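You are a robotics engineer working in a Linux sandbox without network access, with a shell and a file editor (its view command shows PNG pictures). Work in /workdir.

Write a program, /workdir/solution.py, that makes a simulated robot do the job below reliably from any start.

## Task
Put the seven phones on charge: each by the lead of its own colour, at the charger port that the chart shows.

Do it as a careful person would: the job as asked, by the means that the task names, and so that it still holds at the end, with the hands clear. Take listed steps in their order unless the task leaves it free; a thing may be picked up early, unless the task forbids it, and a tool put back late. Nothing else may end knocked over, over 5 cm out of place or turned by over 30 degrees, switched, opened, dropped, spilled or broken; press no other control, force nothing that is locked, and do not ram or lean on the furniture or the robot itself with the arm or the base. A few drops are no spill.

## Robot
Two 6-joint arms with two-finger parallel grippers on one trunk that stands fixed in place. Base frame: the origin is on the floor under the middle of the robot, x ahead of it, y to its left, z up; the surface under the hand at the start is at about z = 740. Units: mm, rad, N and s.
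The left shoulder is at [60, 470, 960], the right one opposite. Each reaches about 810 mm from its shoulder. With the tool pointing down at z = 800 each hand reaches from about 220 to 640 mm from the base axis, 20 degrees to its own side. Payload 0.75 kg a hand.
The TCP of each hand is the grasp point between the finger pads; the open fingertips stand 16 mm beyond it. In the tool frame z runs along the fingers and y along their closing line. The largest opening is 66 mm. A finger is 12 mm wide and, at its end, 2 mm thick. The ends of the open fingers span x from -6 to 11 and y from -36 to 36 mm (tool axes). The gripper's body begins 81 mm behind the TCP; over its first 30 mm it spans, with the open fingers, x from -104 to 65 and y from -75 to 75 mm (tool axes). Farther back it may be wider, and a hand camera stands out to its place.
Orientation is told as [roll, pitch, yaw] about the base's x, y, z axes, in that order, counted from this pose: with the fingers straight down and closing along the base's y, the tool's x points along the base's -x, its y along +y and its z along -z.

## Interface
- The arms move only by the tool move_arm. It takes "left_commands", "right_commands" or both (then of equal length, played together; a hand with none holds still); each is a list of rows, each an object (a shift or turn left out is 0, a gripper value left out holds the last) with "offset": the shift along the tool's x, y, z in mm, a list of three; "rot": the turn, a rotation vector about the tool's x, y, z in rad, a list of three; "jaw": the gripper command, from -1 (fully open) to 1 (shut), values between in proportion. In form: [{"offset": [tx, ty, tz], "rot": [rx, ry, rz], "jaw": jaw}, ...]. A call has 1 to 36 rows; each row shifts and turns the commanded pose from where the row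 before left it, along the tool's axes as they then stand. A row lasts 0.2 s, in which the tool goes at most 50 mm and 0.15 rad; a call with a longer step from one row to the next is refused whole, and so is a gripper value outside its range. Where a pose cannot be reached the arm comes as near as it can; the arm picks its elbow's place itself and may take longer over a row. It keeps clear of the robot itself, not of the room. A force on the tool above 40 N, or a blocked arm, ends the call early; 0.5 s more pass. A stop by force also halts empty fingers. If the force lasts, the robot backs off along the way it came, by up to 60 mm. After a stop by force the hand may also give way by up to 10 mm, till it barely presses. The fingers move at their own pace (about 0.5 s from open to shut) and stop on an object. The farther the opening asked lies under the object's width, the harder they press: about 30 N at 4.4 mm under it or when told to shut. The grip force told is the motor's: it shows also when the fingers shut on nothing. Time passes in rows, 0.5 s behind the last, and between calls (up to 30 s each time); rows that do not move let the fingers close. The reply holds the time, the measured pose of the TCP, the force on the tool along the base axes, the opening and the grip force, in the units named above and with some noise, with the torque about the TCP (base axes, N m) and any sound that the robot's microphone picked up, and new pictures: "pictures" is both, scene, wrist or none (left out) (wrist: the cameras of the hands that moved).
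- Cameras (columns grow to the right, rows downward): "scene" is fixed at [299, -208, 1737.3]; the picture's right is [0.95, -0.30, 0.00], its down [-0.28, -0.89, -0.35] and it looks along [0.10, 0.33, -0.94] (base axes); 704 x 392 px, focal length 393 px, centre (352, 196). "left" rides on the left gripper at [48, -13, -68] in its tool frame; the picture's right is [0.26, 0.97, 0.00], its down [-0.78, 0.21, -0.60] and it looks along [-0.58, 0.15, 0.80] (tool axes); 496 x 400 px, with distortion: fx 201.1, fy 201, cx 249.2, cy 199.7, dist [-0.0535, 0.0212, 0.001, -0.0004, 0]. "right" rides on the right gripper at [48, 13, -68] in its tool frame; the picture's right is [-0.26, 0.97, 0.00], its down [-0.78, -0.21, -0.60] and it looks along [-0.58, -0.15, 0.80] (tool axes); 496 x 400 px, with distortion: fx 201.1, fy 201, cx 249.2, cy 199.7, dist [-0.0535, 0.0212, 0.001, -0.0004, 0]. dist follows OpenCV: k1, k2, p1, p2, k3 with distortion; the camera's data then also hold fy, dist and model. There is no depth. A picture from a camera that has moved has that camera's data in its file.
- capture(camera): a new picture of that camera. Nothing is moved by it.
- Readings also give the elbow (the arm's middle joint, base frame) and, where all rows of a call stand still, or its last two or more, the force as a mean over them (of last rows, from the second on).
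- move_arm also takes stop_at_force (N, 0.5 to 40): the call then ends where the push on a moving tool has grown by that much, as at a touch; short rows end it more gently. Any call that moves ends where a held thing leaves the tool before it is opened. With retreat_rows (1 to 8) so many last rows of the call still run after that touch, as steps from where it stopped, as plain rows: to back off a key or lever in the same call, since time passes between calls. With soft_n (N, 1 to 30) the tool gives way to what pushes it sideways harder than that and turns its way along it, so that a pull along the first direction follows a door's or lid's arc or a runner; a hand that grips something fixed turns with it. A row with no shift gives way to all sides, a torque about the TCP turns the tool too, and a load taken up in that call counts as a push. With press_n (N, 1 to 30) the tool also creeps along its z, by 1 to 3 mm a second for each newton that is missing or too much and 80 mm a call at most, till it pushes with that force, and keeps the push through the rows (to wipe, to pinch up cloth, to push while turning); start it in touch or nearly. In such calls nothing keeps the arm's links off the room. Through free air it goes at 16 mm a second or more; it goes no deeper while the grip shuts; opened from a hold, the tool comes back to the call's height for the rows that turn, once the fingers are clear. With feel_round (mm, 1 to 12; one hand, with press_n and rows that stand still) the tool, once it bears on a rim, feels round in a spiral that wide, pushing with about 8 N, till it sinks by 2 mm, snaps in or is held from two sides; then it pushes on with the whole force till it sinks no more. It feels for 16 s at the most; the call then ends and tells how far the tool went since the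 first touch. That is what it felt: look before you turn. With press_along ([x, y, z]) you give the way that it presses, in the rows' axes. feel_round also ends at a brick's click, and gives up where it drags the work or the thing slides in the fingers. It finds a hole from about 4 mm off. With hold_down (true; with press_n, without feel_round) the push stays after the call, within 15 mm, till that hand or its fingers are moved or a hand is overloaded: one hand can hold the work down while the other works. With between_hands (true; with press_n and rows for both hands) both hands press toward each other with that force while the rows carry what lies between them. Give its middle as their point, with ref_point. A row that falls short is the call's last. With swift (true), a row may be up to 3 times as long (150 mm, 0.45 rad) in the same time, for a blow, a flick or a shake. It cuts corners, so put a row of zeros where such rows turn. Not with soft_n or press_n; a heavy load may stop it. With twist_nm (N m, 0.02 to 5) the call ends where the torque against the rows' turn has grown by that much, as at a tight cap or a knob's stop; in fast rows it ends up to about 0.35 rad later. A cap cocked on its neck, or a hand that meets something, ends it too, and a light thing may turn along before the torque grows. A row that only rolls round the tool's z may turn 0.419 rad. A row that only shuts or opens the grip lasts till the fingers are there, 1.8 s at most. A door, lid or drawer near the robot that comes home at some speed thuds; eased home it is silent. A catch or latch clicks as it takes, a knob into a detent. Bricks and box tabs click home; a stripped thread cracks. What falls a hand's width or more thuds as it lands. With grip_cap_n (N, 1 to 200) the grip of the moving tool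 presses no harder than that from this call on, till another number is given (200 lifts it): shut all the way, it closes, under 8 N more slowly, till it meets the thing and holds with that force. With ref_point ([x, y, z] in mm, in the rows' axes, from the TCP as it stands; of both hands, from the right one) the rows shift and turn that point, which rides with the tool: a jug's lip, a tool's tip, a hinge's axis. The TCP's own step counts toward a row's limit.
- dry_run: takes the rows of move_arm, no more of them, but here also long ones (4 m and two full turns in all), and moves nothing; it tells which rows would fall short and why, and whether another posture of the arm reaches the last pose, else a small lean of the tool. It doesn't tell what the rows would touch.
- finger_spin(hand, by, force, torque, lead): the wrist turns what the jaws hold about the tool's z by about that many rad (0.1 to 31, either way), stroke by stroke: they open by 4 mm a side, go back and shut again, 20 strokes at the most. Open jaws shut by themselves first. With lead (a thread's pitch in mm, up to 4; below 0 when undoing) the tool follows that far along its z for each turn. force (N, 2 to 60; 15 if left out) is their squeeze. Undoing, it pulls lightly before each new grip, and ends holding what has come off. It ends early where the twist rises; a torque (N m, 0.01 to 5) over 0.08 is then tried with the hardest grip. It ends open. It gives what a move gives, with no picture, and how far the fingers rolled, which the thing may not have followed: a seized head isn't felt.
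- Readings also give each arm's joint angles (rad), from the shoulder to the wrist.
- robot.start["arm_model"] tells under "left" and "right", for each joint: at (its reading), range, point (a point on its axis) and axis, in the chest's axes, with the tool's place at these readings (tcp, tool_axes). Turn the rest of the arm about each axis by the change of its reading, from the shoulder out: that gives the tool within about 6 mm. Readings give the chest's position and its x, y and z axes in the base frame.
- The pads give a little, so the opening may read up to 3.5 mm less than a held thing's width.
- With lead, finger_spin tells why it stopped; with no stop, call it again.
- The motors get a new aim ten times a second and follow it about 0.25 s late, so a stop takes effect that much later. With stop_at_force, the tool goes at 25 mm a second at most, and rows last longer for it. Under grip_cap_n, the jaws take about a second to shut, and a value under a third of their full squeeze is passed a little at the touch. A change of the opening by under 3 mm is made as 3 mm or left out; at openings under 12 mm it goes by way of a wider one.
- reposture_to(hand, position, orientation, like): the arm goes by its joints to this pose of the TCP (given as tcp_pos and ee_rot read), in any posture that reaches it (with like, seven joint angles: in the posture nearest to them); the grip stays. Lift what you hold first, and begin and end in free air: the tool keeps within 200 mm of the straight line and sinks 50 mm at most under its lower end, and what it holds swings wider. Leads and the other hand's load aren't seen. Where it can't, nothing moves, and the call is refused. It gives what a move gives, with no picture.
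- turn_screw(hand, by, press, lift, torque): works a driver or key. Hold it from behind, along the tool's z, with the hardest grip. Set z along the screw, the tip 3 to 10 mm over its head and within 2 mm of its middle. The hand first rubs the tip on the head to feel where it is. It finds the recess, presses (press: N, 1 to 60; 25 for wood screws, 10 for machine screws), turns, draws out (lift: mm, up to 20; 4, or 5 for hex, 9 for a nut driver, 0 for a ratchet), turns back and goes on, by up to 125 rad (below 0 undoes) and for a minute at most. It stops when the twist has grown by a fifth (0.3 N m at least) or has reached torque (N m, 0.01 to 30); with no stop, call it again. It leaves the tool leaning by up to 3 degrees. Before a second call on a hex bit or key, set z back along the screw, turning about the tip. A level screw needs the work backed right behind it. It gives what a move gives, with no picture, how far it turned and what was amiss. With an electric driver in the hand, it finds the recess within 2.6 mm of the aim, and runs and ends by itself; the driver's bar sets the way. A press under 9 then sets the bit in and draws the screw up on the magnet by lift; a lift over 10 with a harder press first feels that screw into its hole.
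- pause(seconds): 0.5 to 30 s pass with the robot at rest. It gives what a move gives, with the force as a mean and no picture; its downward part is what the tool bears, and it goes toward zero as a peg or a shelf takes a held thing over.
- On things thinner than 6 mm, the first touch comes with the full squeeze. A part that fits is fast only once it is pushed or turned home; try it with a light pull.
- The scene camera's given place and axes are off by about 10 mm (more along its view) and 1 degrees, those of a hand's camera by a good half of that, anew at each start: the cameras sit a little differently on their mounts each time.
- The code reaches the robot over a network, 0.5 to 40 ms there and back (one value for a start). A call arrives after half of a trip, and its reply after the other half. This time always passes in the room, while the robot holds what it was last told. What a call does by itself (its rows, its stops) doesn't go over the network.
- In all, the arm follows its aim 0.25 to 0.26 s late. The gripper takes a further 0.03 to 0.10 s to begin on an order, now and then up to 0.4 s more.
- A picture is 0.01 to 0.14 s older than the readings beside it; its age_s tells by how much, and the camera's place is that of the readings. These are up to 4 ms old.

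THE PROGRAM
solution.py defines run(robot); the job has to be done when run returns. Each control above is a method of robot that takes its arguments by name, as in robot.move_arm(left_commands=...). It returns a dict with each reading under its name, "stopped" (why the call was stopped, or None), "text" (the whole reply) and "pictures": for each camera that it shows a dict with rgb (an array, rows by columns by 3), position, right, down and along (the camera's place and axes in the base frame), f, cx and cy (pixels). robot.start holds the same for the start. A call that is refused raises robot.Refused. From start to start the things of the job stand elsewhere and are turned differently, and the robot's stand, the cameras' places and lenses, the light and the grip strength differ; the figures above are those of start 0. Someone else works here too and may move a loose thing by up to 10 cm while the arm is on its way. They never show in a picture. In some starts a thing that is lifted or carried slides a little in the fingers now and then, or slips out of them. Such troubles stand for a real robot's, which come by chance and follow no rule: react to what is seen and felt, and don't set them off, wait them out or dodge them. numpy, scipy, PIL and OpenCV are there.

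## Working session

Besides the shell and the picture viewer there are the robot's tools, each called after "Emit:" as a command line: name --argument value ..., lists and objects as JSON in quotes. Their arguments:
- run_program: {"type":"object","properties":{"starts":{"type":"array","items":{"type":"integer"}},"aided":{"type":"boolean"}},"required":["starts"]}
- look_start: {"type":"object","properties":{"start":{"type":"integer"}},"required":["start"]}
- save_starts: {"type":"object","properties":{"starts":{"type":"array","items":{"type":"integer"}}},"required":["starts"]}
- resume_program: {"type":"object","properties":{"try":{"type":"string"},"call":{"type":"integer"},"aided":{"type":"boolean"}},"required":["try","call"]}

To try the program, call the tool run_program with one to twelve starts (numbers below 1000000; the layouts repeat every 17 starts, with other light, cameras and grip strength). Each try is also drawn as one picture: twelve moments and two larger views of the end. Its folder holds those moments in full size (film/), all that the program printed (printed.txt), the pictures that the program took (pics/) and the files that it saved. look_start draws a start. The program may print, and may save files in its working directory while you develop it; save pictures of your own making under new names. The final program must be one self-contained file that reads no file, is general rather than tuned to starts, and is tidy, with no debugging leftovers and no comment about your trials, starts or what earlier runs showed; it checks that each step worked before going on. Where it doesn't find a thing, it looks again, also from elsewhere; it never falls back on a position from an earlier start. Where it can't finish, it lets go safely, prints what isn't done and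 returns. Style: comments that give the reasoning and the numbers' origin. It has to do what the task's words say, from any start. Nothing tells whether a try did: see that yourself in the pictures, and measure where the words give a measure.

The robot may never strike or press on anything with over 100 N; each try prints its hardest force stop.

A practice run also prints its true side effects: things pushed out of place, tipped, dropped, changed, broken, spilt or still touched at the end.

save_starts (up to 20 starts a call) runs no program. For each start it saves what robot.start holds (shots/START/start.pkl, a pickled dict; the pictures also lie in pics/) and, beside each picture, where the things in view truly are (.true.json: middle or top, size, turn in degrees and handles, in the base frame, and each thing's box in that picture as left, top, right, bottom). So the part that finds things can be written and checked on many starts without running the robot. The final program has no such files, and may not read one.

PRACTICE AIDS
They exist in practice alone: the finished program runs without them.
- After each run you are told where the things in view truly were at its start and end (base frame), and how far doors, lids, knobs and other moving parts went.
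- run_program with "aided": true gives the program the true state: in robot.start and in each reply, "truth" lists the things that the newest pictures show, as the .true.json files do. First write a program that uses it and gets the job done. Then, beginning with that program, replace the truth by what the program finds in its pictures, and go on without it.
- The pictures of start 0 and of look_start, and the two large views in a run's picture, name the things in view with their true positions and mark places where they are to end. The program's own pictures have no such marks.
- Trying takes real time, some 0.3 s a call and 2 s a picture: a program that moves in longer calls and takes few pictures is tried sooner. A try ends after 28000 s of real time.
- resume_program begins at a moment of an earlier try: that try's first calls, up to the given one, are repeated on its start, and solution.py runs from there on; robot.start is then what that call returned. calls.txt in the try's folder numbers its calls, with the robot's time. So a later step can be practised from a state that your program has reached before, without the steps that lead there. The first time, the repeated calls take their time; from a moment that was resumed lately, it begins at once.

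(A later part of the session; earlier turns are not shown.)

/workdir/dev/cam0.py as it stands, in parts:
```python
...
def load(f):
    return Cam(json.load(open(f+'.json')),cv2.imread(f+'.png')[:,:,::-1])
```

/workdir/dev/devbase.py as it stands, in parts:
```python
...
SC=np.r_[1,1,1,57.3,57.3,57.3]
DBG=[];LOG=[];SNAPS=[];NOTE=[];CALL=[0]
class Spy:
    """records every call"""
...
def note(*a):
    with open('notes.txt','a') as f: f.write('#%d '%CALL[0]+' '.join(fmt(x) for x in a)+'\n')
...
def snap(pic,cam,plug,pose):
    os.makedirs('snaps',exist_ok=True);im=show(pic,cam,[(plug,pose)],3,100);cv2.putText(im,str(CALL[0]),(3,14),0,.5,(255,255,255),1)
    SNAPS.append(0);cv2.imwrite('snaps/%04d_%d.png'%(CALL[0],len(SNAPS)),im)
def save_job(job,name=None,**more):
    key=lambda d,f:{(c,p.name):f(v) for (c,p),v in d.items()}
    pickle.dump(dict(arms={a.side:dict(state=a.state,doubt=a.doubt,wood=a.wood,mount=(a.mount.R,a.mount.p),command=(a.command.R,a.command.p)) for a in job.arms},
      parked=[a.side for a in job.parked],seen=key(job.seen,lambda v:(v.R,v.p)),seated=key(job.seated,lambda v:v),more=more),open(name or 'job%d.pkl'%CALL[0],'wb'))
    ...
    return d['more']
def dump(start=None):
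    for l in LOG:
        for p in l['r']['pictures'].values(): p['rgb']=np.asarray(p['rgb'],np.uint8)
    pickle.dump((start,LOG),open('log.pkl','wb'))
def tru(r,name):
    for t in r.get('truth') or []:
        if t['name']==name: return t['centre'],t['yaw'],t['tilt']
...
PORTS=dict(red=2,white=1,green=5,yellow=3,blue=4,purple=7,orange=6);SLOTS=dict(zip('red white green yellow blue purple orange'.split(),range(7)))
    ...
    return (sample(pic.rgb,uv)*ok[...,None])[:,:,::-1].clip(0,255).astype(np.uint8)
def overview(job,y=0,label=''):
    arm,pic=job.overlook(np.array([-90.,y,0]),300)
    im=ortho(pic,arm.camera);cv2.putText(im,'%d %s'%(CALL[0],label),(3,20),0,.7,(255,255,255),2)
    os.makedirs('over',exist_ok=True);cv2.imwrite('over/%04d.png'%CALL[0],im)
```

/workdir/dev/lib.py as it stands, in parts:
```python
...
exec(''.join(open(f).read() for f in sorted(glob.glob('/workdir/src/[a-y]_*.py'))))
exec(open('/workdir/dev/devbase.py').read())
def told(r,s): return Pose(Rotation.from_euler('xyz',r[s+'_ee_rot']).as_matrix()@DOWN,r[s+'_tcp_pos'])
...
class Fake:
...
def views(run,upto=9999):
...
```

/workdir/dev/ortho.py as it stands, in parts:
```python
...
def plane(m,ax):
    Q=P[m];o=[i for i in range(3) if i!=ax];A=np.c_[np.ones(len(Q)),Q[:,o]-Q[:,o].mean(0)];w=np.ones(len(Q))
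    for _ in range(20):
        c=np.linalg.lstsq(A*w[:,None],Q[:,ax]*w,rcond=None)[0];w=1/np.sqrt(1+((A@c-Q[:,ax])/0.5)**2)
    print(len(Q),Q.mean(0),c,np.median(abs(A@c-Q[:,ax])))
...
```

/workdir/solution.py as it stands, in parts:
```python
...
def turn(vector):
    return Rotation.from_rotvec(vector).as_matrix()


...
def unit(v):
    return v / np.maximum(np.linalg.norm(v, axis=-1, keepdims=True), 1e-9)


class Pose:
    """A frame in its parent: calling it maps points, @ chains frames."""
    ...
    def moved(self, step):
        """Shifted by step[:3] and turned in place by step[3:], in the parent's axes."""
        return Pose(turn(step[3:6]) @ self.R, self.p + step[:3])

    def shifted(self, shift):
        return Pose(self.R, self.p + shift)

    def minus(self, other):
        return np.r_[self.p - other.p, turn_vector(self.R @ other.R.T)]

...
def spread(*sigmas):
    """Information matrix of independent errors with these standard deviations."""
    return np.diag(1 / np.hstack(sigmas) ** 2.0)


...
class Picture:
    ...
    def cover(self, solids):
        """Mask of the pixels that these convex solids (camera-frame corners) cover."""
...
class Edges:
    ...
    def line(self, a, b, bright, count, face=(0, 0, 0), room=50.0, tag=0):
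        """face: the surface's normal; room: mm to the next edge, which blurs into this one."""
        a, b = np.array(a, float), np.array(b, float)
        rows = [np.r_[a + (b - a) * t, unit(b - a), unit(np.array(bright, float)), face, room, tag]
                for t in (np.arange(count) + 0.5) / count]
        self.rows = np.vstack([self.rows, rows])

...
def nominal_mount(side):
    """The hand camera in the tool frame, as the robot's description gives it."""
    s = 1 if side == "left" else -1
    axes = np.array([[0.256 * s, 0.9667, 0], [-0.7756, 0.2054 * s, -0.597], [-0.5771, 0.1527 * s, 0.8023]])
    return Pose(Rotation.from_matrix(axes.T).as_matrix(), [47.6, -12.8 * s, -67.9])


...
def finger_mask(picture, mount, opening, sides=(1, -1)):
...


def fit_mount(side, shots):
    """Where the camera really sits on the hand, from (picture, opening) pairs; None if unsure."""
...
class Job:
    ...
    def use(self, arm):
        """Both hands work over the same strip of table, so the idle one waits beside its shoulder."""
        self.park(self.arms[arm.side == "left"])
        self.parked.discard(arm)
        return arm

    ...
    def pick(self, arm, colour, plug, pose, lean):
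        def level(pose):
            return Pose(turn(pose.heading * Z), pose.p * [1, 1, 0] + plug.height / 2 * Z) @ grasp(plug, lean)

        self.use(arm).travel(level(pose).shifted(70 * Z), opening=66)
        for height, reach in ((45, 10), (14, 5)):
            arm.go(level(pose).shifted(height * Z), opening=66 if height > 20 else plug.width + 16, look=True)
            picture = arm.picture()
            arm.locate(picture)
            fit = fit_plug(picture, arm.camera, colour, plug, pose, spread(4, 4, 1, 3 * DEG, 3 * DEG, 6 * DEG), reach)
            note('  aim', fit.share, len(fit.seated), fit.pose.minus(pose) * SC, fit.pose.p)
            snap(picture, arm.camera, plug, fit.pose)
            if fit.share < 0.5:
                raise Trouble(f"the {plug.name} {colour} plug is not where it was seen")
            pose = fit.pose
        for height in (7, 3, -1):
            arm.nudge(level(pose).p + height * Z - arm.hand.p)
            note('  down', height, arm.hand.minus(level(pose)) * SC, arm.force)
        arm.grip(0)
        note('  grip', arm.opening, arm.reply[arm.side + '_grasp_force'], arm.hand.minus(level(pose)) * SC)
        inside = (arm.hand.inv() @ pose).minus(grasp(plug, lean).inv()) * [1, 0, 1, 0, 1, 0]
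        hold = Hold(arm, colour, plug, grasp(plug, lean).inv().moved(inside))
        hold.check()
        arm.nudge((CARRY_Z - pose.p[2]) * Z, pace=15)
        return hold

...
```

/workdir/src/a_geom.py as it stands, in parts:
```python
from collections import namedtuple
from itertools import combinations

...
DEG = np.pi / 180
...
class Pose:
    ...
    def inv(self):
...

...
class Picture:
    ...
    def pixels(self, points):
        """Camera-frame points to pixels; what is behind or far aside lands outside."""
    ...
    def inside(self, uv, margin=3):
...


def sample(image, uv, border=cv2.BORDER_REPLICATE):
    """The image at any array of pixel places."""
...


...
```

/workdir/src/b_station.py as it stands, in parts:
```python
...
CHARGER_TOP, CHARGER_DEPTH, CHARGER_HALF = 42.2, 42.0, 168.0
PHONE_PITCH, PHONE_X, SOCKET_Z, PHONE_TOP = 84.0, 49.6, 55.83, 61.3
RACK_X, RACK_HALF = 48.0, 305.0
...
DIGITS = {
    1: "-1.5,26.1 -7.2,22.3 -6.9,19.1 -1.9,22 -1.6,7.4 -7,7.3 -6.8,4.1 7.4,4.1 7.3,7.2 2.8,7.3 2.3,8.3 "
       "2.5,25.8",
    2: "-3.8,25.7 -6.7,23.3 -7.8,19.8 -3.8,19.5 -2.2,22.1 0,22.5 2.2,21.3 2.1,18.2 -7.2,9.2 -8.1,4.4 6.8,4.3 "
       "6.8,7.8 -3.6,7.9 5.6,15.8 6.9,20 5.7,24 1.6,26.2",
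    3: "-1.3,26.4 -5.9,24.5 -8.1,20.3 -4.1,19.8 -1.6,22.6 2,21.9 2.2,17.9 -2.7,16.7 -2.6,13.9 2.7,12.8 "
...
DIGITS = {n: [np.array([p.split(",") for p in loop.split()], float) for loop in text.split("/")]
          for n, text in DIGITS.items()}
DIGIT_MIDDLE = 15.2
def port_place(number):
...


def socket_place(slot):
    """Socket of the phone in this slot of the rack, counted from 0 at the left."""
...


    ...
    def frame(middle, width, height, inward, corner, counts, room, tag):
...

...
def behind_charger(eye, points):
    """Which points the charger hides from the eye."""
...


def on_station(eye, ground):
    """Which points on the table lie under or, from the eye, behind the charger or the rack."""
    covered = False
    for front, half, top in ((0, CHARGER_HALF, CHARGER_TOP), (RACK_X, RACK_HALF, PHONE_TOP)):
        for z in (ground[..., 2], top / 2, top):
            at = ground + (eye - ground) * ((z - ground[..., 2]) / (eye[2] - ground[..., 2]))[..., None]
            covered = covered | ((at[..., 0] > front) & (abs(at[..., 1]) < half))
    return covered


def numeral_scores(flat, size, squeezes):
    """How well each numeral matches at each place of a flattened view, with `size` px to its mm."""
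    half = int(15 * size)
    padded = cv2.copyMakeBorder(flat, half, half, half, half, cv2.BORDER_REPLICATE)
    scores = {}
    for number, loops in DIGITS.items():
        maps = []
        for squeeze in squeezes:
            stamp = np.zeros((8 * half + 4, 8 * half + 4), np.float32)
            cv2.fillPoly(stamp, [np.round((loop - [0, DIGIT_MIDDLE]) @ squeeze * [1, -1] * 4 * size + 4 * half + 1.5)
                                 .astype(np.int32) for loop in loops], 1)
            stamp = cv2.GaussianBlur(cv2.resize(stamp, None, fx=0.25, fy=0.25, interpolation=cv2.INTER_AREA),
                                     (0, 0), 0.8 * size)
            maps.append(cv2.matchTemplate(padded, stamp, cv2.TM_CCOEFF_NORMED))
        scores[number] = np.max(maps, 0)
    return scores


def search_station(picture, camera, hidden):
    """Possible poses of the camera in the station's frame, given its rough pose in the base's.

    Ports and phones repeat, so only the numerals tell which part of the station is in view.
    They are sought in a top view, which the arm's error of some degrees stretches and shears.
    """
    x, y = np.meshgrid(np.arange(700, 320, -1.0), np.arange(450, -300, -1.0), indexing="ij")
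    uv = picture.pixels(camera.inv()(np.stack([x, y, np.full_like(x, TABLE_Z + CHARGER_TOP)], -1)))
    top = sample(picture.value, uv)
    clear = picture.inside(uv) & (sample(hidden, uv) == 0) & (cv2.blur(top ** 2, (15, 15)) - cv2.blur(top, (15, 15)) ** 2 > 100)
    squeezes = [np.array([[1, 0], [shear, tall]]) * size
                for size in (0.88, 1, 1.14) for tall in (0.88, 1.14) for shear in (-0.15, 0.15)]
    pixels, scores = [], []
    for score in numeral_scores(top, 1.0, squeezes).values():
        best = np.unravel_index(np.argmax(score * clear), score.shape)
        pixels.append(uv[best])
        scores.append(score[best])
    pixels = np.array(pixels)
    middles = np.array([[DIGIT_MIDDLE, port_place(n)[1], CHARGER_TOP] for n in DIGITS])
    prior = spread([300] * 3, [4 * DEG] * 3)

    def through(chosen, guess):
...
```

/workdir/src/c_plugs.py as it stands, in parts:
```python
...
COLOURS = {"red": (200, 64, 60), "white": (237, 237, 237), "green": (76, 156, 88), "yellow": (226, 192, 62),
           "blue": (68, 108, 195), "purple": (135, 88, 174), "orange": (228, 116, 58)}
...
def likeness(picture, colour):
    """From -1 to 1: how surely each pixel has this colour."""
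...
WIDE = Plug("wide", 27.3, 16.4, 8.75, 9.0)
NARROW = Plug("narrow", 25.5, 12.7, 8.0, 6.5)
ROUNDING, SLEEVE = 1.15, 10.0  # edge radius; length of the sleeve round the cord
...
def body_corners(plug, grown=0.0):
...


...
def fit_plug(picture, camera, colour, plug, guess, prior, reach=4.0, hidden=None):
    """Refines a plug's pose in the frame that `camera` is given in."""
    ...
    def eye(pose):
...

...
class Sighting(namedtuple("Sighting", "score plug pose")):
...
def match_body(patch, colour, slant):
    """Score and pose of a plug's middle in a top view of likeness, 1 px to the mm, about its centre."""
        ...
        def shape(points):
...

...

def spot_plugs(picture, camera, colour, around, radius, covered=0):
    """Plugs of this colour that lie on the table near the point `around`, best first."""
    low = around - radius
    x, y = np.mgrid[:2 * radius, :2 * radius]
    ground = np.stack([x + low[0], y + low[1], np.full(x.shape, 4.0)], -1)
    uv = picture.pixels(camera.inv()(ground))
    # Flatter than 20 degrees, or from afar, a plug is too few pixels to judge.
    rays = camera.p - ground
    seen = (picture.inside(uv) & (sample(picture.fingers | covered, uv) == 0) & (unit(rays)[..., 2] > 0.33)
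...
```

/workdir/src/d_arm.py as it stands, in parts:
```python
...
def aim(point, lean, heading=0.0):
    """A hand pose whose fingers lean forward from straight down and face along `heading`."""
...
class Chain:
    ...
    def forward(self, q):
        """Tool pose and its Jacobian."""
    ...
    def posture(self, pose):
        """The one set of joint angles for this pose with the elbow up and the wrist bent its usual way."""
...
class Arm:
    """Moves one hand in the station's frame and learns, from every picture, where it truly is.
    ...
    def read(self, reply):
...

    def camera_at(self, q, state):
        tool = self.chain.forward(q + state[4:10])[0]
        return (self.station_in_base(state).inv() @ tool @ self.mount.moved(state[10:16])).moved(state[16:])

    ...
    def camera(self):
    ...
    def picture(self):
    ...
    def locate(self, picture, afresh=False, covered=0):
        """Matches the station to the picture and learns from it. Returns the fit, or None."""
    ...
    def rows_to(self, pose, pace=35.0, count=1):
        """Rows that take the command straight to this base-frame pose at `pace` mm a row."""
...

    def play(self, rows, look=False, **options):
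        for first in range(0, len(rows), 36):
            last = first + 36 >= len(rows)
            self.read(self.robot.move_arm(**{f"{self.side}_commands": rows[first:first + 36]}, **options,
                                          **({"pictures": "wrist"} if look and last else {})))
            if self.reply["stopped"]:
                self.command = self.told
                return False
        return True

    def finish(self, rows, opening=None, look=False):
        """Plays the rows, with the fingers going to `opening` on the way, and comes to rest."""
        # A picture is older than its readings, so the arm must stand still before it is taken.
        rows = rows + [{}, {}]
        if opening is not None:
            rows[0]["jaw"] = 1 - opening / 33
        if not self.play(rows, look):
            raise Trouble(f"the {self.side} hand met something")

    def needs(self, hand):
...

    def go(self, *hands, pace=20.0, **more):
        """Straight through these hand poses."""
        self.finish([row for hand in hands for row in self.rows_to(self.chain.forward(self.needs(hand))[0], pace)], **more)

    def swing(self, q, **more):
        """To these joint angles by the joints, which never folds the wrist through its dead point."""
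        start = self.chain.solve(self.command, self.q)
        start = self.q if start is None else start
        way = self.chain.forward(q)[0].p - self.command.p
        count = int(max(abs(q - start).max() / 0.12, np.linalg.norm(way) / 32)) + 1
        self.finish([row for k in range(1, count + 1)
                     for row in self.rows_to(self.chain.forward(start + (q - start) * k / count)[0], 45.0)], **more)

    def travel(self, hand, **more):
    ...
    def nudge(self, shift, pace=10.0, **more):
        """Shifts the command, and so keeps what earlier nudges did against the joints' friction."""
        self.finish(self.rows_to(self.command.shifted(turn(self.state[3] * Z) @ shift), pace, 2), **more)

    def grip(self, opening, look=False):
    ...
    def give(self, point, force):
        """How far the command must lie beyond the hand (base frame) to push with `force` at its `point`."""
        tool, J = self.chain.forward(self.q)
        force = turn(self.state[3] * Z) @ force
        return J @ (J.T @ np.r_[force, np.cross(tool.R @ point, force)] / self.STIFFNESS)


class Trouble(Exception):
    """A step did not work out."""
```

View /workdir/v/a.png

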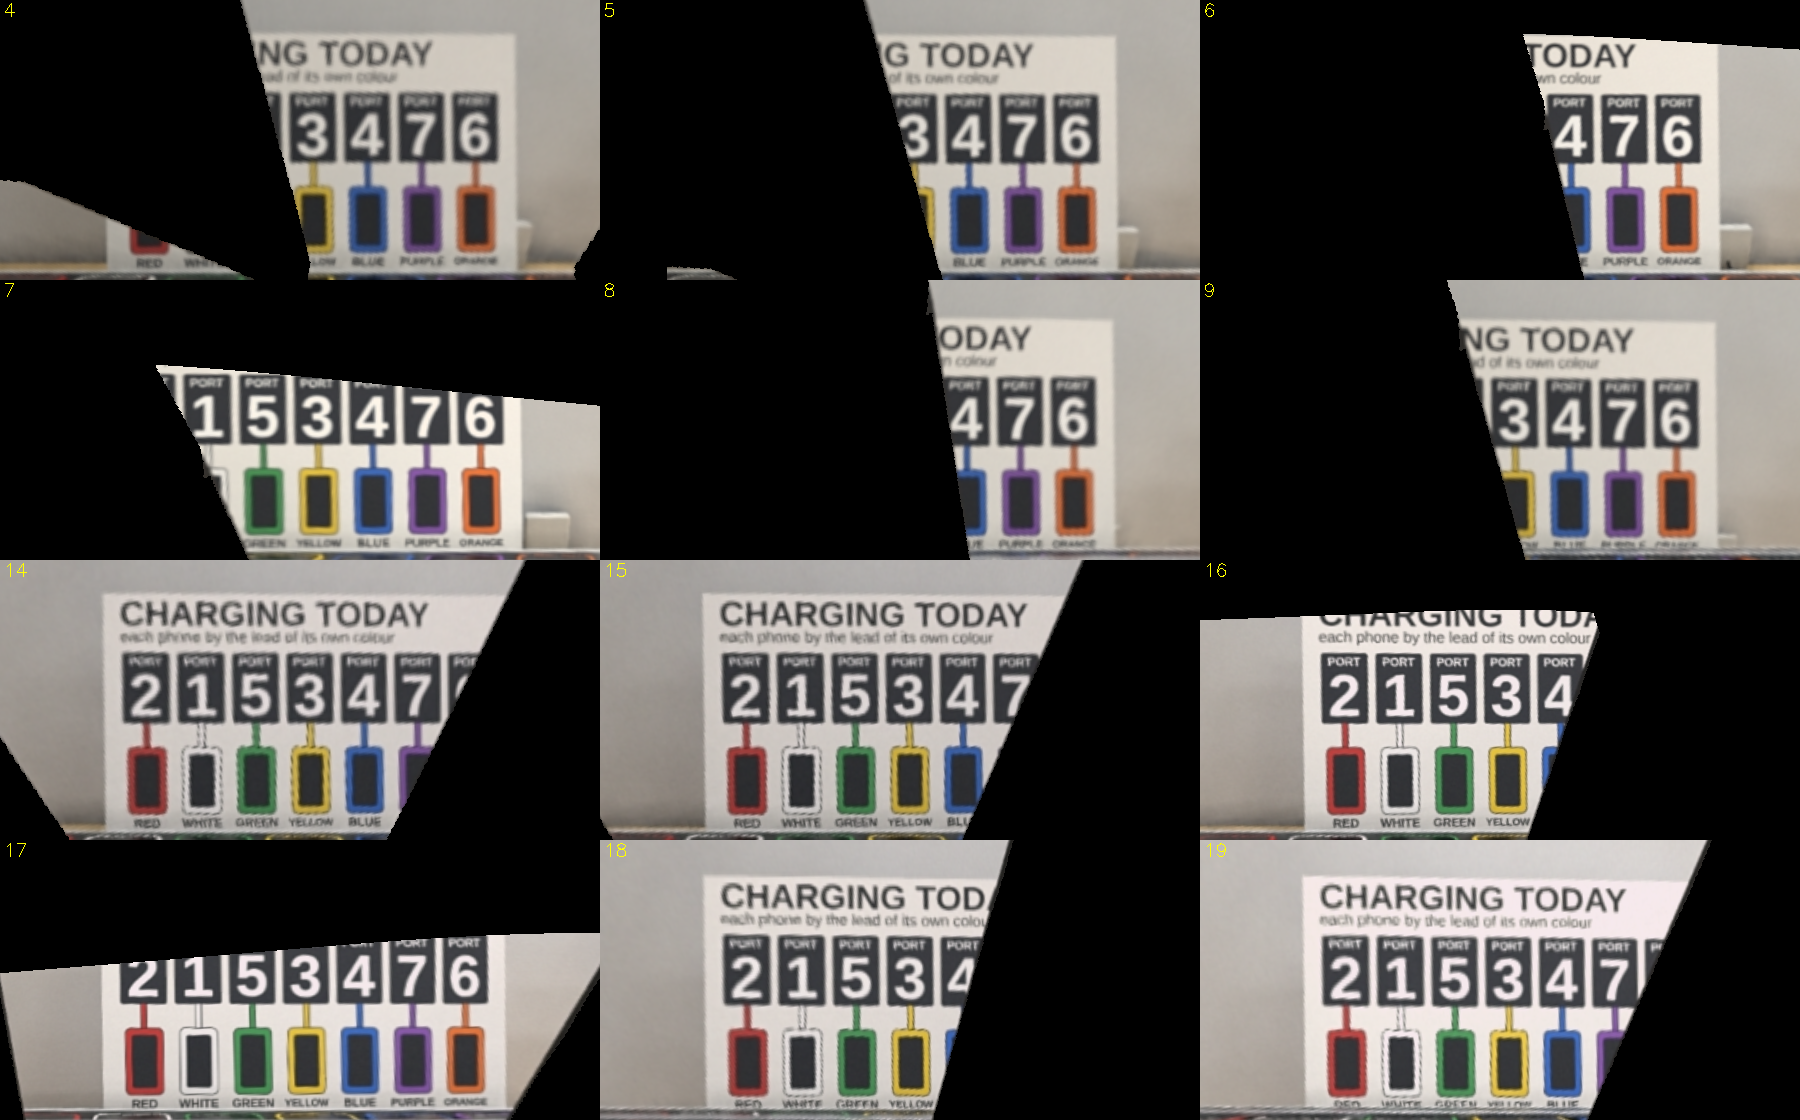

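```bash
cd /workdir; mkdir -p old; cp -r src old/src_018; cat > src/c_tags.py <<'EOF'


# ---------------------------------------------------------------- the chart and the phones' colours

def chart_votes(picture, camera):
    """(colour, port number) for each column of the chart that can be read in this picture."""
    # The chart leans back by 30 degrees from the rack's rear edge; it is flattened at 2 mm a pixel.
    up, y = np.meshgrid(np.arange(300, -60, -2.0), np.arange(400, -400, -2.0), indexing="ij")
    uv = picture.pixels(camera.inv()(np.stack([220 + up * np.sin(30 * DEG), y, 60 + up * np.cos(30 * DEG)], -1)))
    clear = picture.inside(uv) & (sample(picture.fingers, uv) == 0)
    flat = sample(picture.value, uv)
    # A column is a light numeral 41 mm tall on a dark card and, 85 mm below it, a phone 39 by 67 mm.
    whole = cv2.erode(clear.astype(np.uint8), np.ones((72, 24)), anchor=(12, 12), borderValue=0)
    contrast = cv2.blur(flat ** 2, (21, 21)) - cv2.blur(flat, (21, 21)) ** 2 > 400
    scores = numeral_scores(flat, 0.92, [size * np.eye(2) for size in (0.9, 1, 1.1)])
    rival = cv2.dilate(np.max(list(scores.values()), 0), np.ones((15, 15)))
    for number, score in scores.items():
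        i, j = np.unravel_index(np.argmax(score * whole * contrast), score.shape)
        if whole[i, j] and score[i, j] > 0.75 and score[i, j] == rival[i, j]:
            icon = uv[i + 24:i + 60, j - 11:j + 12]
            shares = {colour: (sample(likeness(picture, colour), icon) > 0).mean() for colour in COLOURS}
            # A coloured frame fills a third of this box; white paper shows round all of them.
            shares["white"] = 0.1 if shares["white"] > 0.3 else 0
            colour = max(shares, key=shares.get)
            if shares[colour] >= 0.1:
                yield colour, number


def phone_votes(picture, camera):
    """(colour, slot) for each phone whose case shows beside its socket in this picture."""
    for slot in range(len(COLOURS)):
        case = socket_place(slot) + np.outer([-24, -18, -12, 12, 18, 24], Y) + 2 * Z
        uv = picture.pixels(camera.inv()(case))
        shown = picture.inside(uv) & (sample(picture.fingers, uv) == 0) & ~behind_charger(camera.p, case)
        for colour in COLOURS:
            if (shown & (sample(likeness(picture, colour), uv) > 0)).sum() >= 4:
                yield colour, slot


def settle(votes):
    """Each colour's number, if the votes give every colour its own beyond doubt; else None."""
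    result = {}
    for colour in COLOURS:
        own = Counter(number for name, number in votes if name == colour)
        if not own or 3 * max(own.values()) <= 2 * own.total():
            return None
        result[colour] = max(own, key=own.get)
    return result if len(set(result.values())) == len(COLOURS) else None
EOF
sed -i 's/^from collections import namedtuple/from collections import Counter, namedtuple/; s/^from itertools import combinations/from itertools import combinations, permutations/' src/a_geom.py
cat > dev/t14.py <<'EOF'
exec(open('/workdir/dev/lib.py').read())
A=[];B=[]
for n,a,p,l in views(sys.argv[1],30):
    t=time.time();x=list(chart_votes(p,a.camera));y=list(phone_votes(p,a.camera));A+=x;B+=y
    print(n,' '.join(c+str(k) for c,k in x),'|',' '.join(c+str(k) for c,k in y),'%.2f'%(time.time()-t))
print(settle(A),settle(B))
EOF
python dev/t14.py 017
```

```text
4  | green2 yellow3 blue4 purple5 orange6 0.19
5  | green2 yellow3 blue4 purple5 orange6 0.19
6  | yellow3 purple5 0.19
7  | purple5 orange6 0.21
8  | blue4 purple5 0.21
9  | blue4 purple5 0.22
14  | red0 white1 green2 yellow3 blue4 purple5 0.20
15  | green2 blue4 0.21
16  | white1 green2 0.20
17  | white1 green2 yellow3 0.20
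18  | green2 0.20
19  | white1 green2 0.20
21  |  0.20
22  | red0 0.22
23  | red0 white1 green2 yellow3 0.21
24  | green2 0.22
25  | yellow3 blue4 purple5 0.20
26  | green2 yellow3 blue4 purple5 0.21
28  |  0.21
29  |  0.20
None {'red': 0, 'white': 1, 'green': 2, 'yellow': 3, 'blue': 4, 'purple': 5, 'orange': 6}
```

```bash
cd /workdir; cat > dev/t15.py <<'EOF'
exec(open('/workdir/dev/lib.py').read())
for n,a,picture,l in views('017',15):
    camera=a.camera
    if n not in (5,15): continue
    up, y = np.meshgrid(np.arange(300, -60, -2.0), np.arange(400, -400, -2.0), indexing="ij")
    uv = picture.pixels(camera.inv()(np.stack([220 + up * np.sin(30 * DEG), y, 60 + up * np.cos(30 * DEG)], -1)))
    flat = sample(picture.value, uv)
    for size in (.8,.85,.92,1):
        sc=numeral_scores(flat,size,[np.eye(2)])
        print(n,size,[(k,round(float(v.max()),2),tuple(int(q) for q in np.unravel_index(v.argmax(),v.shape))) for k,v in sc.items()])
    for slot in range(7):
        case = socket_place(slot) + np.outer([-18,18], Y) + 2 * Z
        print(slot,sample(picture.balanced,picture.pixels(camera.inv()(case))).round().tolist())
cv2.imwrite('v/a.png',cv2.resize(flat,None,fx=3,fy=3))
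EOF
python dev/t15.py
```

```text
5 0.8 [(1, 0.61, (52, 124)), (2, 0.65, (82, 125)), (3, 0.69, (82, 207)), (4, 0.79, (83, 234)), (5, 0.71, (83, 288)), (6, 0.7, (59, 125)), (7, 0.79, (82, 261))]
5 0.85 [(1, 0.61, (51, 124)), (2, 0.68, (82, 124)), (3, 0.77, (83, 207)), (4, 0.83, (83, 234)), (5, 0.77, (83, 288)), (6, 0.77, (83, 288)), (7, 0.81, (82, 261))]
5 0.92 [(1, 0.62, (125, 248)), (2, 0.64, (82, 124)), (3, 0.75, (83, 206)), (4, 0.7, (83, 234)), (5, 0.62, (83, 288)), (6, 0.68, (83, 288)), (7, 0.65, (83, 261))]
5 1 [(1, 0.6, (66, 125)), (2, 0.58, (66, 125)), (3, 0.57, (83, 207)), (4, 0.58, (59, 124)), (5, 0.58, (127, 221)), (6, 0.59, (127, 221)), (7, 0.54, (127, 221))]
0 [[214.0, 177.0, 119.0], [214.0, 177.0, 119.0]]
1 [[45.0, 47.0, 49.0], [48.0, 49.0, 52.0]]
2 [[18.0, 50.0, 23.0], [18.0, 44.0, 22.0]]
3 [[92.0, 74.0, 9.0], [74.0, 58.0, 5.0]]
4 [[18.0, 40.0, 78.0], [39.0, 40.0, 49.0]]
5 [[75.0, 41.0, 80.0], [50.0, 28.0, 61.0]]
6 [[161.0, 64.0, 15.0], [96.0, 55.0, 31.0]]
15 0.8 [(1, 0.75, (83, 150)), (2, 0.67, (83, 123)), (3, 0.64, (82, 205)), (4, 0.76, (83, 231)), (5, 0.66, (82, 177)), (6, 0.59, (125, 193)), (7, 0.86, (81, 259))]
15 0.85 [(1, 0.82, (83, 150)), (2, 0.77, (82, 123)), (3, 0.73, (83, 204)), (4, 0.8, (83, 231)), (5, 0.76, (82, 177)), (6, 0.61, (82, 177)), (7, 0.88, (82, 258))]
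15 0.92 [(1, 0.67, (82, 150)), (2, 0.69, (82, 123)), (3, 0.64, (82, 204)), (4, 0.64, (82, 231)), (5, 0.65, (82, 177)), (6, 0.6, (125, 164)), (7, 0.79, (82, 259))]
15 1 [(1, 0.56, (127, 164)), (2, 0.53, (132, 163)), (3, 0.53, (127, 137)), (4, 0.54, (177, 123)), (5, 0.55, (140, 109)), (6, 0.55, (140, 109)), (7, 0.61, (116, 243))]
0 [[83.0, 63.0, 42.0], [114.0, 28.0, 19.0]]
1 [[100.0, 97.0, 90.0], [37.0, 35.0, 32.0]]
2 [[20.0, 54.0, 25.0], [21.0, 52.0, 26.0]]
3 [[31.0, 28.0, 22.0], [83.0, 67.0, 11.0]]
4 [[17.0, 35.0, 67.0], [14.0, 30.0, 60.0]]
5 [[53.0, 55.0, 60.0], [7.0, 8.0, 7.0]]
6 [[122.0, 104.0, 86.0], [122.0, 104.0, 86.0]][ WARN:0@2.686] global loadsave.cpp:1063 imwrite_ Unsupported depth image for selected encoder is fallbacked to CV_8U.
```

```bash
cd /workdir; python - <<'EOF'
import re
p='src/b_station.py';s=open(p).read()
a=s.index('def numeral_scores');b=s.index('def search_station')
s=s[:a]+'''def numeral_scores(flat, squeezes, rows, columns):
    """How well each numeral matches at each place of a flattened view, within so many pixels round it.

    Each squeeze is a matrix that takes the outline's millimetres to pixels.
    """
    padded = cv2.copyMakeBorder(flat, rows, rows, columns, columns, cv2.BORDER_REPLICATE)
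    scores = {}
    for number, loops in DIGITS.items():
        maps = []
        for squeeze in squeezes:
            outline = [(loop - [0, DIGIT_MIDDLE]) @ squeeze * [1, -1] + [columns, rows] for loop in loops]
            stamp = np.zeros((8 * rows + 4, 8 * columns + 4), np.float32)
            cv2.fillPoly(stamp, [np.round(4 * loop + 1.5).astype(np.int32) for loop in outline], 1)
            stamp = cv2.resize(stamp, None, fx=0.25, fy=0.25, interpolation=cv2.INTER_AREA)
            maps.append(cv2.matchTemplate(padded, cv2.GaussianBlur(stamp, (0, 0), 0.8), cv2.TM_CCOEFF_NORMED))
        scores[number] = np.max(maps, 0)
    return scores


'''+s[b:]
s=s.replace('numeral_scores(top, 1.0, squeezes)','numeral_scores(top, squeezes, 15, 15)')
open(p,'w').write(s)
p='src/c_tags.py';s=open(p).read()
s=s.replace('numeral_scores(flat, 0.92, [size * np.eye(2) for size in (0.9, 1, 1.1)])','numeral_scores(flat, [size * np.eye(2) for size in (0.82, 0.9, 0.98)], 12, 9)')
a=s.index('def phone_votes');b=s.index('def settle')
s=s[:a]+'''def phone_votes(picture, camera):
    """(colour, slot) for each phone whose case shows round its screen in this picture."""
    rim = np.array([[51.3, y, PHONE_TOP] for y in range(-20, 21, 8)]
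                   + [[x, y, PHONE_TOP] for x in range(62, 110, 8) for y in (-33.5, 33.5)])
    for slot in range(len(COLOURS)):
        uv = picture.pixels(camera.inv()(rim + socket_place(slot) * Y))
        shown = picture.inside(uv) & (sample(picture.fingers, uv) == 0)
        for colour in COLOURS:
            if (shown & (sample(likeness(picture, colour), uv) > 0)).sum() > len(rim) / 2:
                yield colour, slot


'''+s[b:]
open(p,'w').write(s)
EOF
python dev/t14.py 017; ls runs/*/log.pkl
```

```text
4 blue4 orange6 purple7 | white1 green2 yellow3 blue4 purple5 orange6 0.21
5 blue4 orange6 purple7 | green2 yellow3 blue4 purple5 0.22
6 orange6 purple7 | purple5 orange6 0.20
7 yellow3 blue4 green5 purple7 | blue4 purple5 orange6 0.20
8 orange6 purple7 | purple5 orange6 0.20
9 blue4 orange6 purple7 | blue4 purple5 0.20
14 white1 red2 yellow3 blue4 green5 | red0 white1 green2 yellow3 blue4 purple5 0.22
15 white1 red2 yellow3 green5 | white1 green2 0.22
16 white1 red2 yellow3 green5 | white1 green2 0.24
17 yellow3 blue4 orange6 purple7 | white1 green2 yellow3 0.22
18 white1 red2 yellow3 green5 | white1 green2 0.21
19 white1 red2 yellow3 blue4 green5 | white1 green2 0.21
21  |  0.20
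22  | red0 0.21
23  | red0 white1 green2 yellow3 0.22
24  | white1 green2 0.19
25 white1 red2 yellow3 blue4 green5 orange6 purple7 | yellow3 blue4 purple5 0.20
26  | green2 yellow3 blue4 purple5 0.19
28  |  0.19
29  |  0.19
{'red': 2, 'white': 1, 'green': 5, 'yellow': 3, 'blue': 4, 'purple': 7, 'orange': 6} {'red': 0, 'white': 1, 'green': 2, 'yellow': 3, 'blue': 4, 'purple': 5, 'orange': 6}
runs/003_start3/log.pkl
runs/004_start3/log.pkl
runs/005_start3/log.pkl
runs/006_start3/log.pkl
runs/007_start10/log.pkl
runs/007_start14/log.pkl
runs/007_start2/log.pkl
runs/007_start7/log.pkl
runs/007_start8/log.pkl
runs/008_start8/log.pkl
runs/009_start8/log.pkl
runs/010_start8/log.pkl
runs/011_start8/log.pkl
runs/012_start8/log.pkl
runs/013_start8/log.pkl
runs/014_start8/log.pkl
runs/015_start8/log.pkl
runs/016_start8/log.pkl
runs/017_start8/log.pkl
runs/018_start8/log.pkl
```

```bash
cd /workdir; cat > src/e_hold.py <<'EOF'


# ---------------------------------------------------------------- one plug in one hand

FINGERTIP = np.array([[-0.4, 0, 16], [9.3, 0, 16]])  # its front and rear corner, tool frame
CARRY_Z = 85.0  # plugs travel 20 mm above the phones
GAP = 5.5  # from finger to plug before the grip: twice the hand's error, yet little room for a cord

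End = namedtuple("End", "colour plug")
# The fingers lean forward by `lean` and meet the lead `back` mm behind the plug's shoulder.
Grip = namedtuple("Grip", "arm lean back")


def hand_at(plug, pose, grip):
    """The hand that grips a plug in this pose, with the fingertips as low as its underside."""
    hand = aim([0, 0, 0], grip.lean, pose.heading)
    tips, spot = hand(FINGERTIP), pose(-grip.back * X)
    under = pose(-min(grip.back, plug.length) * X)[2] - plug.height / 2
    # Heights from one picture are up to 3 mm off, so a plug that seems so near a top lies on it.
    top = CHARGER_TOP if spot[0] > 0 and under > CHARGER_TOP - 5 else 0
    return hand.shifted(np.r_[spot[:2] - tips.mean(0)[:2], max(under - 3, top) - tips[:, 2].min()])


def hand_points(opening):
    """Points on the outside of the fingers, the camera and the gripper's body (tool frame)."""
    up = np.arange(0, 84, 4.0)[:, None]
    finger = np.vstack([[x, opening / 2 + 2.1, 16] + up * [slope, 0.44, -1]
                        for x, slope in ((-0.4, -0.37), (4.5, -0.08), (9.3, 0.2))])
    return np.vstack([finger, finger * [1, -1, 1], np.mgrid[35:66:10, -36:37:12, -56:-55].reshape(3, -1).T,
                      np.mgrid[-104:66:13, -75:76:15, -81:-80].reshape(3, -1).T])


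def clearance(points, columns):
    """How far the points stay from upright columns, each given as its x range, y range and top."""
    x, y, z = points.T[..., None]
    near, far, right, left, top = np.transpose(columns)
    return np.max([near - x, x - far, right - y, y - left, z - top], 0).min()


class Hold:
    """A plug between the fingers; `inside` is its pose in the hand's frame."""

    def __init__(self, end, grip, inside):
        self.end, self.grip, self.inside = end, grip, inside
        self.arm, self.plug = grip.arm, end.plug

    @property
    def tip(self):
        return (self.arm.hand @ self.inside)(self.plug.tongue * X)

    def hand_for(self, tip):
        """The hand pose that holds the plug level and straight with its tip at this point."""
        return Pose(p=tip - self.plug.tongue * X) @ self.inside.inv()

    def check(self):
        # The pads give by about half a millimetre; a cord or the other kind of plug makes nearly four.
        if abs(self.arm.opening + 0.6 - self.plug.width) > 1.3:
            raise Trouble(f"the fingers are {self.arm.opening} mm apart, which is not the plug's width")

    def lift(self, columns):
        """Draws the plug back from whatever is over it, and raises it."""
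        pose, half = self.arm.hand @ self.inside, self.plug.width / 2
        body = pose(np.mgrid[-self.plug.length:self.plug.tongue:8j, -half:half:3j, 0:1].reshape(3, -1).T)
        back = next((b for b in range(0, 60, 5) if clearance(body - b * X, columns) > 3), 60)
        if back:
            self.arm.nudge(-back * X + Z)
        self.arm.nudge(max(CARRY_Z - pose.p[2], 0) * Z, pace=15)

    def lay_down(self, pose):
        hand = hand_at(self.plug, pose, self.grip)
        self.arm.travel(hand.shifted(CARRY_Z * Z))
        self.arm.go(hand.shifted(10 * Z))
        self.arm.nudge((hand.p[2] + 2 - self.arm.hand.p[2]) * Z)

    def measure(self):
        """Finds the plug between the fingers, and the hand before the station, in the last picture."""
        arm = self.arm
        self.check()
        picture = arm.picture()
        near = finger_mask(picture, arm.mount, arm.opening, [np.sign(arm.mount.p[1])])
        # The fingers leave it free only to slide and pivot in their own plane.
        prior = spread(3, 0.3, 3, 1 * DEG, 5 * DEG, 1 * DEG)
        fit = fit_plug(picture, arm.mount, *self.end, self.inside, prior, hidden=near)
        if fit.share < 0.75:
            slips = [self.inside @ Pose(turn(pitch * DEG * Y), shift * X) for pitch in (-15, 0, 15) for shift in (-4, 4)]
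            fit = max([fit] + [fit_plug(picture, arm.mount, *self.end, slip, prior, 8, near) for slip in slips],
                      key=lambda f: f.share)
        note('  measure', fit.share, len(fit.seated), (self.inside.inv() @ fit.pose).minus(Pose()) * SC, arm.opening)  #dev
        snap(picture, arm.mount, self.plug, fit.pose)  #dev
        if fit.share < 0.6:
            raise Trouble("the plug cannot be made out between the fingers")
        self.inside = fit.pose
        if self.inside.inv()(FINGERTIP)[:, 0].max() > -2:
            raise Trouble("the fingers are too far forward for the plug to go home")
        c = arm.hand  #dev
        fit = arm.locate(picture, covered=picture.cover([(arm.mount.inv() @ self.inside)(body_corners(self.plug, 1))]))
        note('  locate', fit and (fit.share, len(fit.seated), arm.hand.minus(c) * SC))  #dev

    def line_up(self, mouth):
        """Brings the tip up to the mouth, until it touches or is 3 mm in."""
        arm = self.arm
        arm.go(self.hand_for(mouth - 19 * X), pace=10, look=True)
        self.measure()
        # While all joints keep turning one way their friction stays the same, so small
        # corrections are followed; once one reverses, the hand sticks for millimetres.
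        for gap in (14, 10, 7, 5, 3.5, 2.5):
            arm.nudge((mouth - gap * X - self.tip) * [1, 0.6, 0.6])
            note('  gap', gap, self.tip - mouth, arm.force)  #dev
        # The force reading is mostly friction, so the touch shows as the hand falling behind.
        lag = 0.0
        while lag < 2.0 and self.tip[0] < mouth[0] + 3:
            before = self.tip[0]
            arm.nudge(X + (mouth - self.tip) * [0, 0.6, 0.6])
            lag = max(0.0, lag + 1 - (self.tip[0] - before))
            note('  feel', lag, self.tip - mouth, arm.force)  #dev

    def push(self, mouth):
        """Pushes straight in, ever harder, and relaxes. Returns whether the plug went home."""
        arm, touch, free = self.arm, self.tip, self.arm.command
        # A plug goes its last 3 or 4 mm in one jump; the tip's place is known to about one.
        home, firm, aside = mouth[0] + self.plug.tongue - 2.2, 0, np.zeros(3)
        for force in np.arange(2, 35, 2.0):
            # Pivoting between the pads, the plug would buckle sideways unless the hand is held to its line.
            aside = 0.8 * aside + 0.6 * (touch - self.tip) * [0, 1, 1]
            pushing = free.shifted(arm.in_base(aside + (self.tip - touch) * X))
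            arm.finish(arm.rows_to(pushing.moved(arm.give(self.inside(self.plug.tongue * X), force * X)), 10, 2))
            note('  push', force, self.tip - mouth, arm.force, tru(arm.reply, f'{self.plug.name} {self.end.colour} plug'))  #dev
            firm += self.tip[0] > home
            missed = abs(self.tip - touch)[1:].max() > 3 or (force >= 16 and self.tip[0] < mouth[0] + 0.5)
            # The robot would stop at 40 N and back off, taking the plug out again.
            if firm == 3 or missed or np.linalg.norm(arm.force) > 34:
                break
        arm.finish(arm.rows_to(free.shifted(arm.in_base((self.tip - touch - 2) * X)), 10))
        note('  relaxed', self.tip - mouth, arm.force)  #dev
        return firm > 0

    def insert(self, mouth):
        arm = self.arm
        # Coming down close to the station keeps the cords of other leads behind the plug.
        arm.travel(self.hand_for((mouth - 40 * X) * [1, 1, 0] + CARRY_Z * Z))
        arm.go(self.hand_for(mouth - 32 * X + 12 * Z), look=True)
        self.measure()
        # The mouth's chamfer catches about a millimetre, so that is the step of the search.
        for aside in (0 * Z, 0.9 * Z, -0.9 * Z, 1.2 * Y, -1.2 * Y):
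            self.line_up(mouth + aside)
            if self.push(mouth + aside):
                return
            note('  MISSED')  #dev
            arm.nudge((mouth[0] - 30 - self.tip[0]) * X)
        raise Trouble("the plug does not go in")
EOF
cat > src/f_job.py <<'EOF'


# ---------------------------------------------------------------- the job

# With more lean than 40 degrees the hand's camera would come within 15 mm of the table.
LEANS = np.arange(-10, 41, 5) * DEG
ON_BODY, ON_CORD = (15, 12, 18, 21), (32, 42, 55, 70)  # where to grip, in mm behind the shoulder
# Seen from 230 mm above, these spots cover all the table in front of the station.
SURVEY = [np.array([x, y, 0.0]) for x, y in ((-50, 330), (-180, 330), (-180, 110), (-50, 110),
                                             (-50, -110), (-180, -110), (-180, -330), (-50, -330))]
TABLE = np.moveaxis(np.mgrid[-300:80:2, -500:500:2, 3:4][..., 0], 0, -1).astype(float)  # cells of the map


def cells(points):
    return (points[..., 1::-1] - TABLE[0, 0, 1::-1]) / 2


class Job:
    def __init__(self, robot):
        self.arms = [Arm(robot, "left"), Arm(robot, "right")]
        self.parked = set()
        self.hold = None
        self.chart, self.phones = [], []  # votes
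        self.mouths = {}  # end: the mouth that it belongs in
        self.seen = {}  # end: its pose when it was last seen
        self.doubted = []  # (end, place) where a closer look did not bear a sighting out
        self.offered, self.seated = set(), set()  # ends left in their mouths; ends seen to be home
        self.clutter = np.full(TABLE.shape[:2], 0.3, np.float32)  # 1 where a lead lies, 0 on bare wood
        self.chance = np.random.default_rng(0)

    # ---- taking turns

    def park(self, arm):
        if arm not in self.parked:
            arm.swing(arm.chain.posture(aim([300, 450 * arm.sign, 1000], 0)))
            self.parked.add(arm)

    def use(self, arm):
        """Both hands work over the same strip of table, so the idle one waits beside its shoulder."""
        self.park(self.arms[arm.side == "left"])
        self.parked.discard(arm)
        return arm

    # ---- getting to know the hands and the station

    def find_mount(self, arm):
        """The black fingers show best against bare table, wide open and half shut."""
        x, y = (400, 400) if arm.side == "left" else (370, -150)
        for dx, dy, dz in ((0, 0, 0), (-30, -60, 20), (0, 50, 40), (-50, 0, 60)):
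            arm.swing(arm.chain.posture(aim([x + dx, y + dy, 850 + dz], -20 * DEG)), opening=66, look=True)
            shots = [(arm.picture(), arm.opening)]
            arm.grip(34, look=True)
            mount = fit_mount(arm.side, shots + [(arm.picture(), arm.opening)])
            note('mount', arm.side, mount and mount.minus(nominal_mount(arm.side)) * SC)  #dev
            if mount:
                arm.mount = mount
                return
        raise Trouble(f"the {arm.side} camera does not make out its fingers")

    def find_station(self, arm):
        y = 150 if arm.side == "left" else 0
        for x, dy, z, lean in ((420, 0, 910, 42), (400, 50, 890, 35), (400, -30, 930, 30), (370, 90, 900, 42)):
            arm.swing(arm.chain.posture(aim([x, y + dy * arm.sign, z], lean * DEG)), opening=66, look=True)
            picture = arm.picture()
            if arm.locate(picture, afresh=True):
                return self.read_labels(arm, picture)
            note('NO LOCK', arm.side)  #dev
        raise Trouble(f"the {arm.side} camera does not find the charger")

    def read_labels(self, arm, picture):
        self.chart += chart_votes(picture, arm.camera)
        self.phones += phone_votes(picture, arm.camera)

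    def look_at_station(self, arm, hand):
        if arm.ease(hand) > 0:
            self.use(arm).travel(hand, opening=66, look=True)
            picture = arm.picture()
            c = arm.hand  #dev
            if fit := arm.locate(picture):
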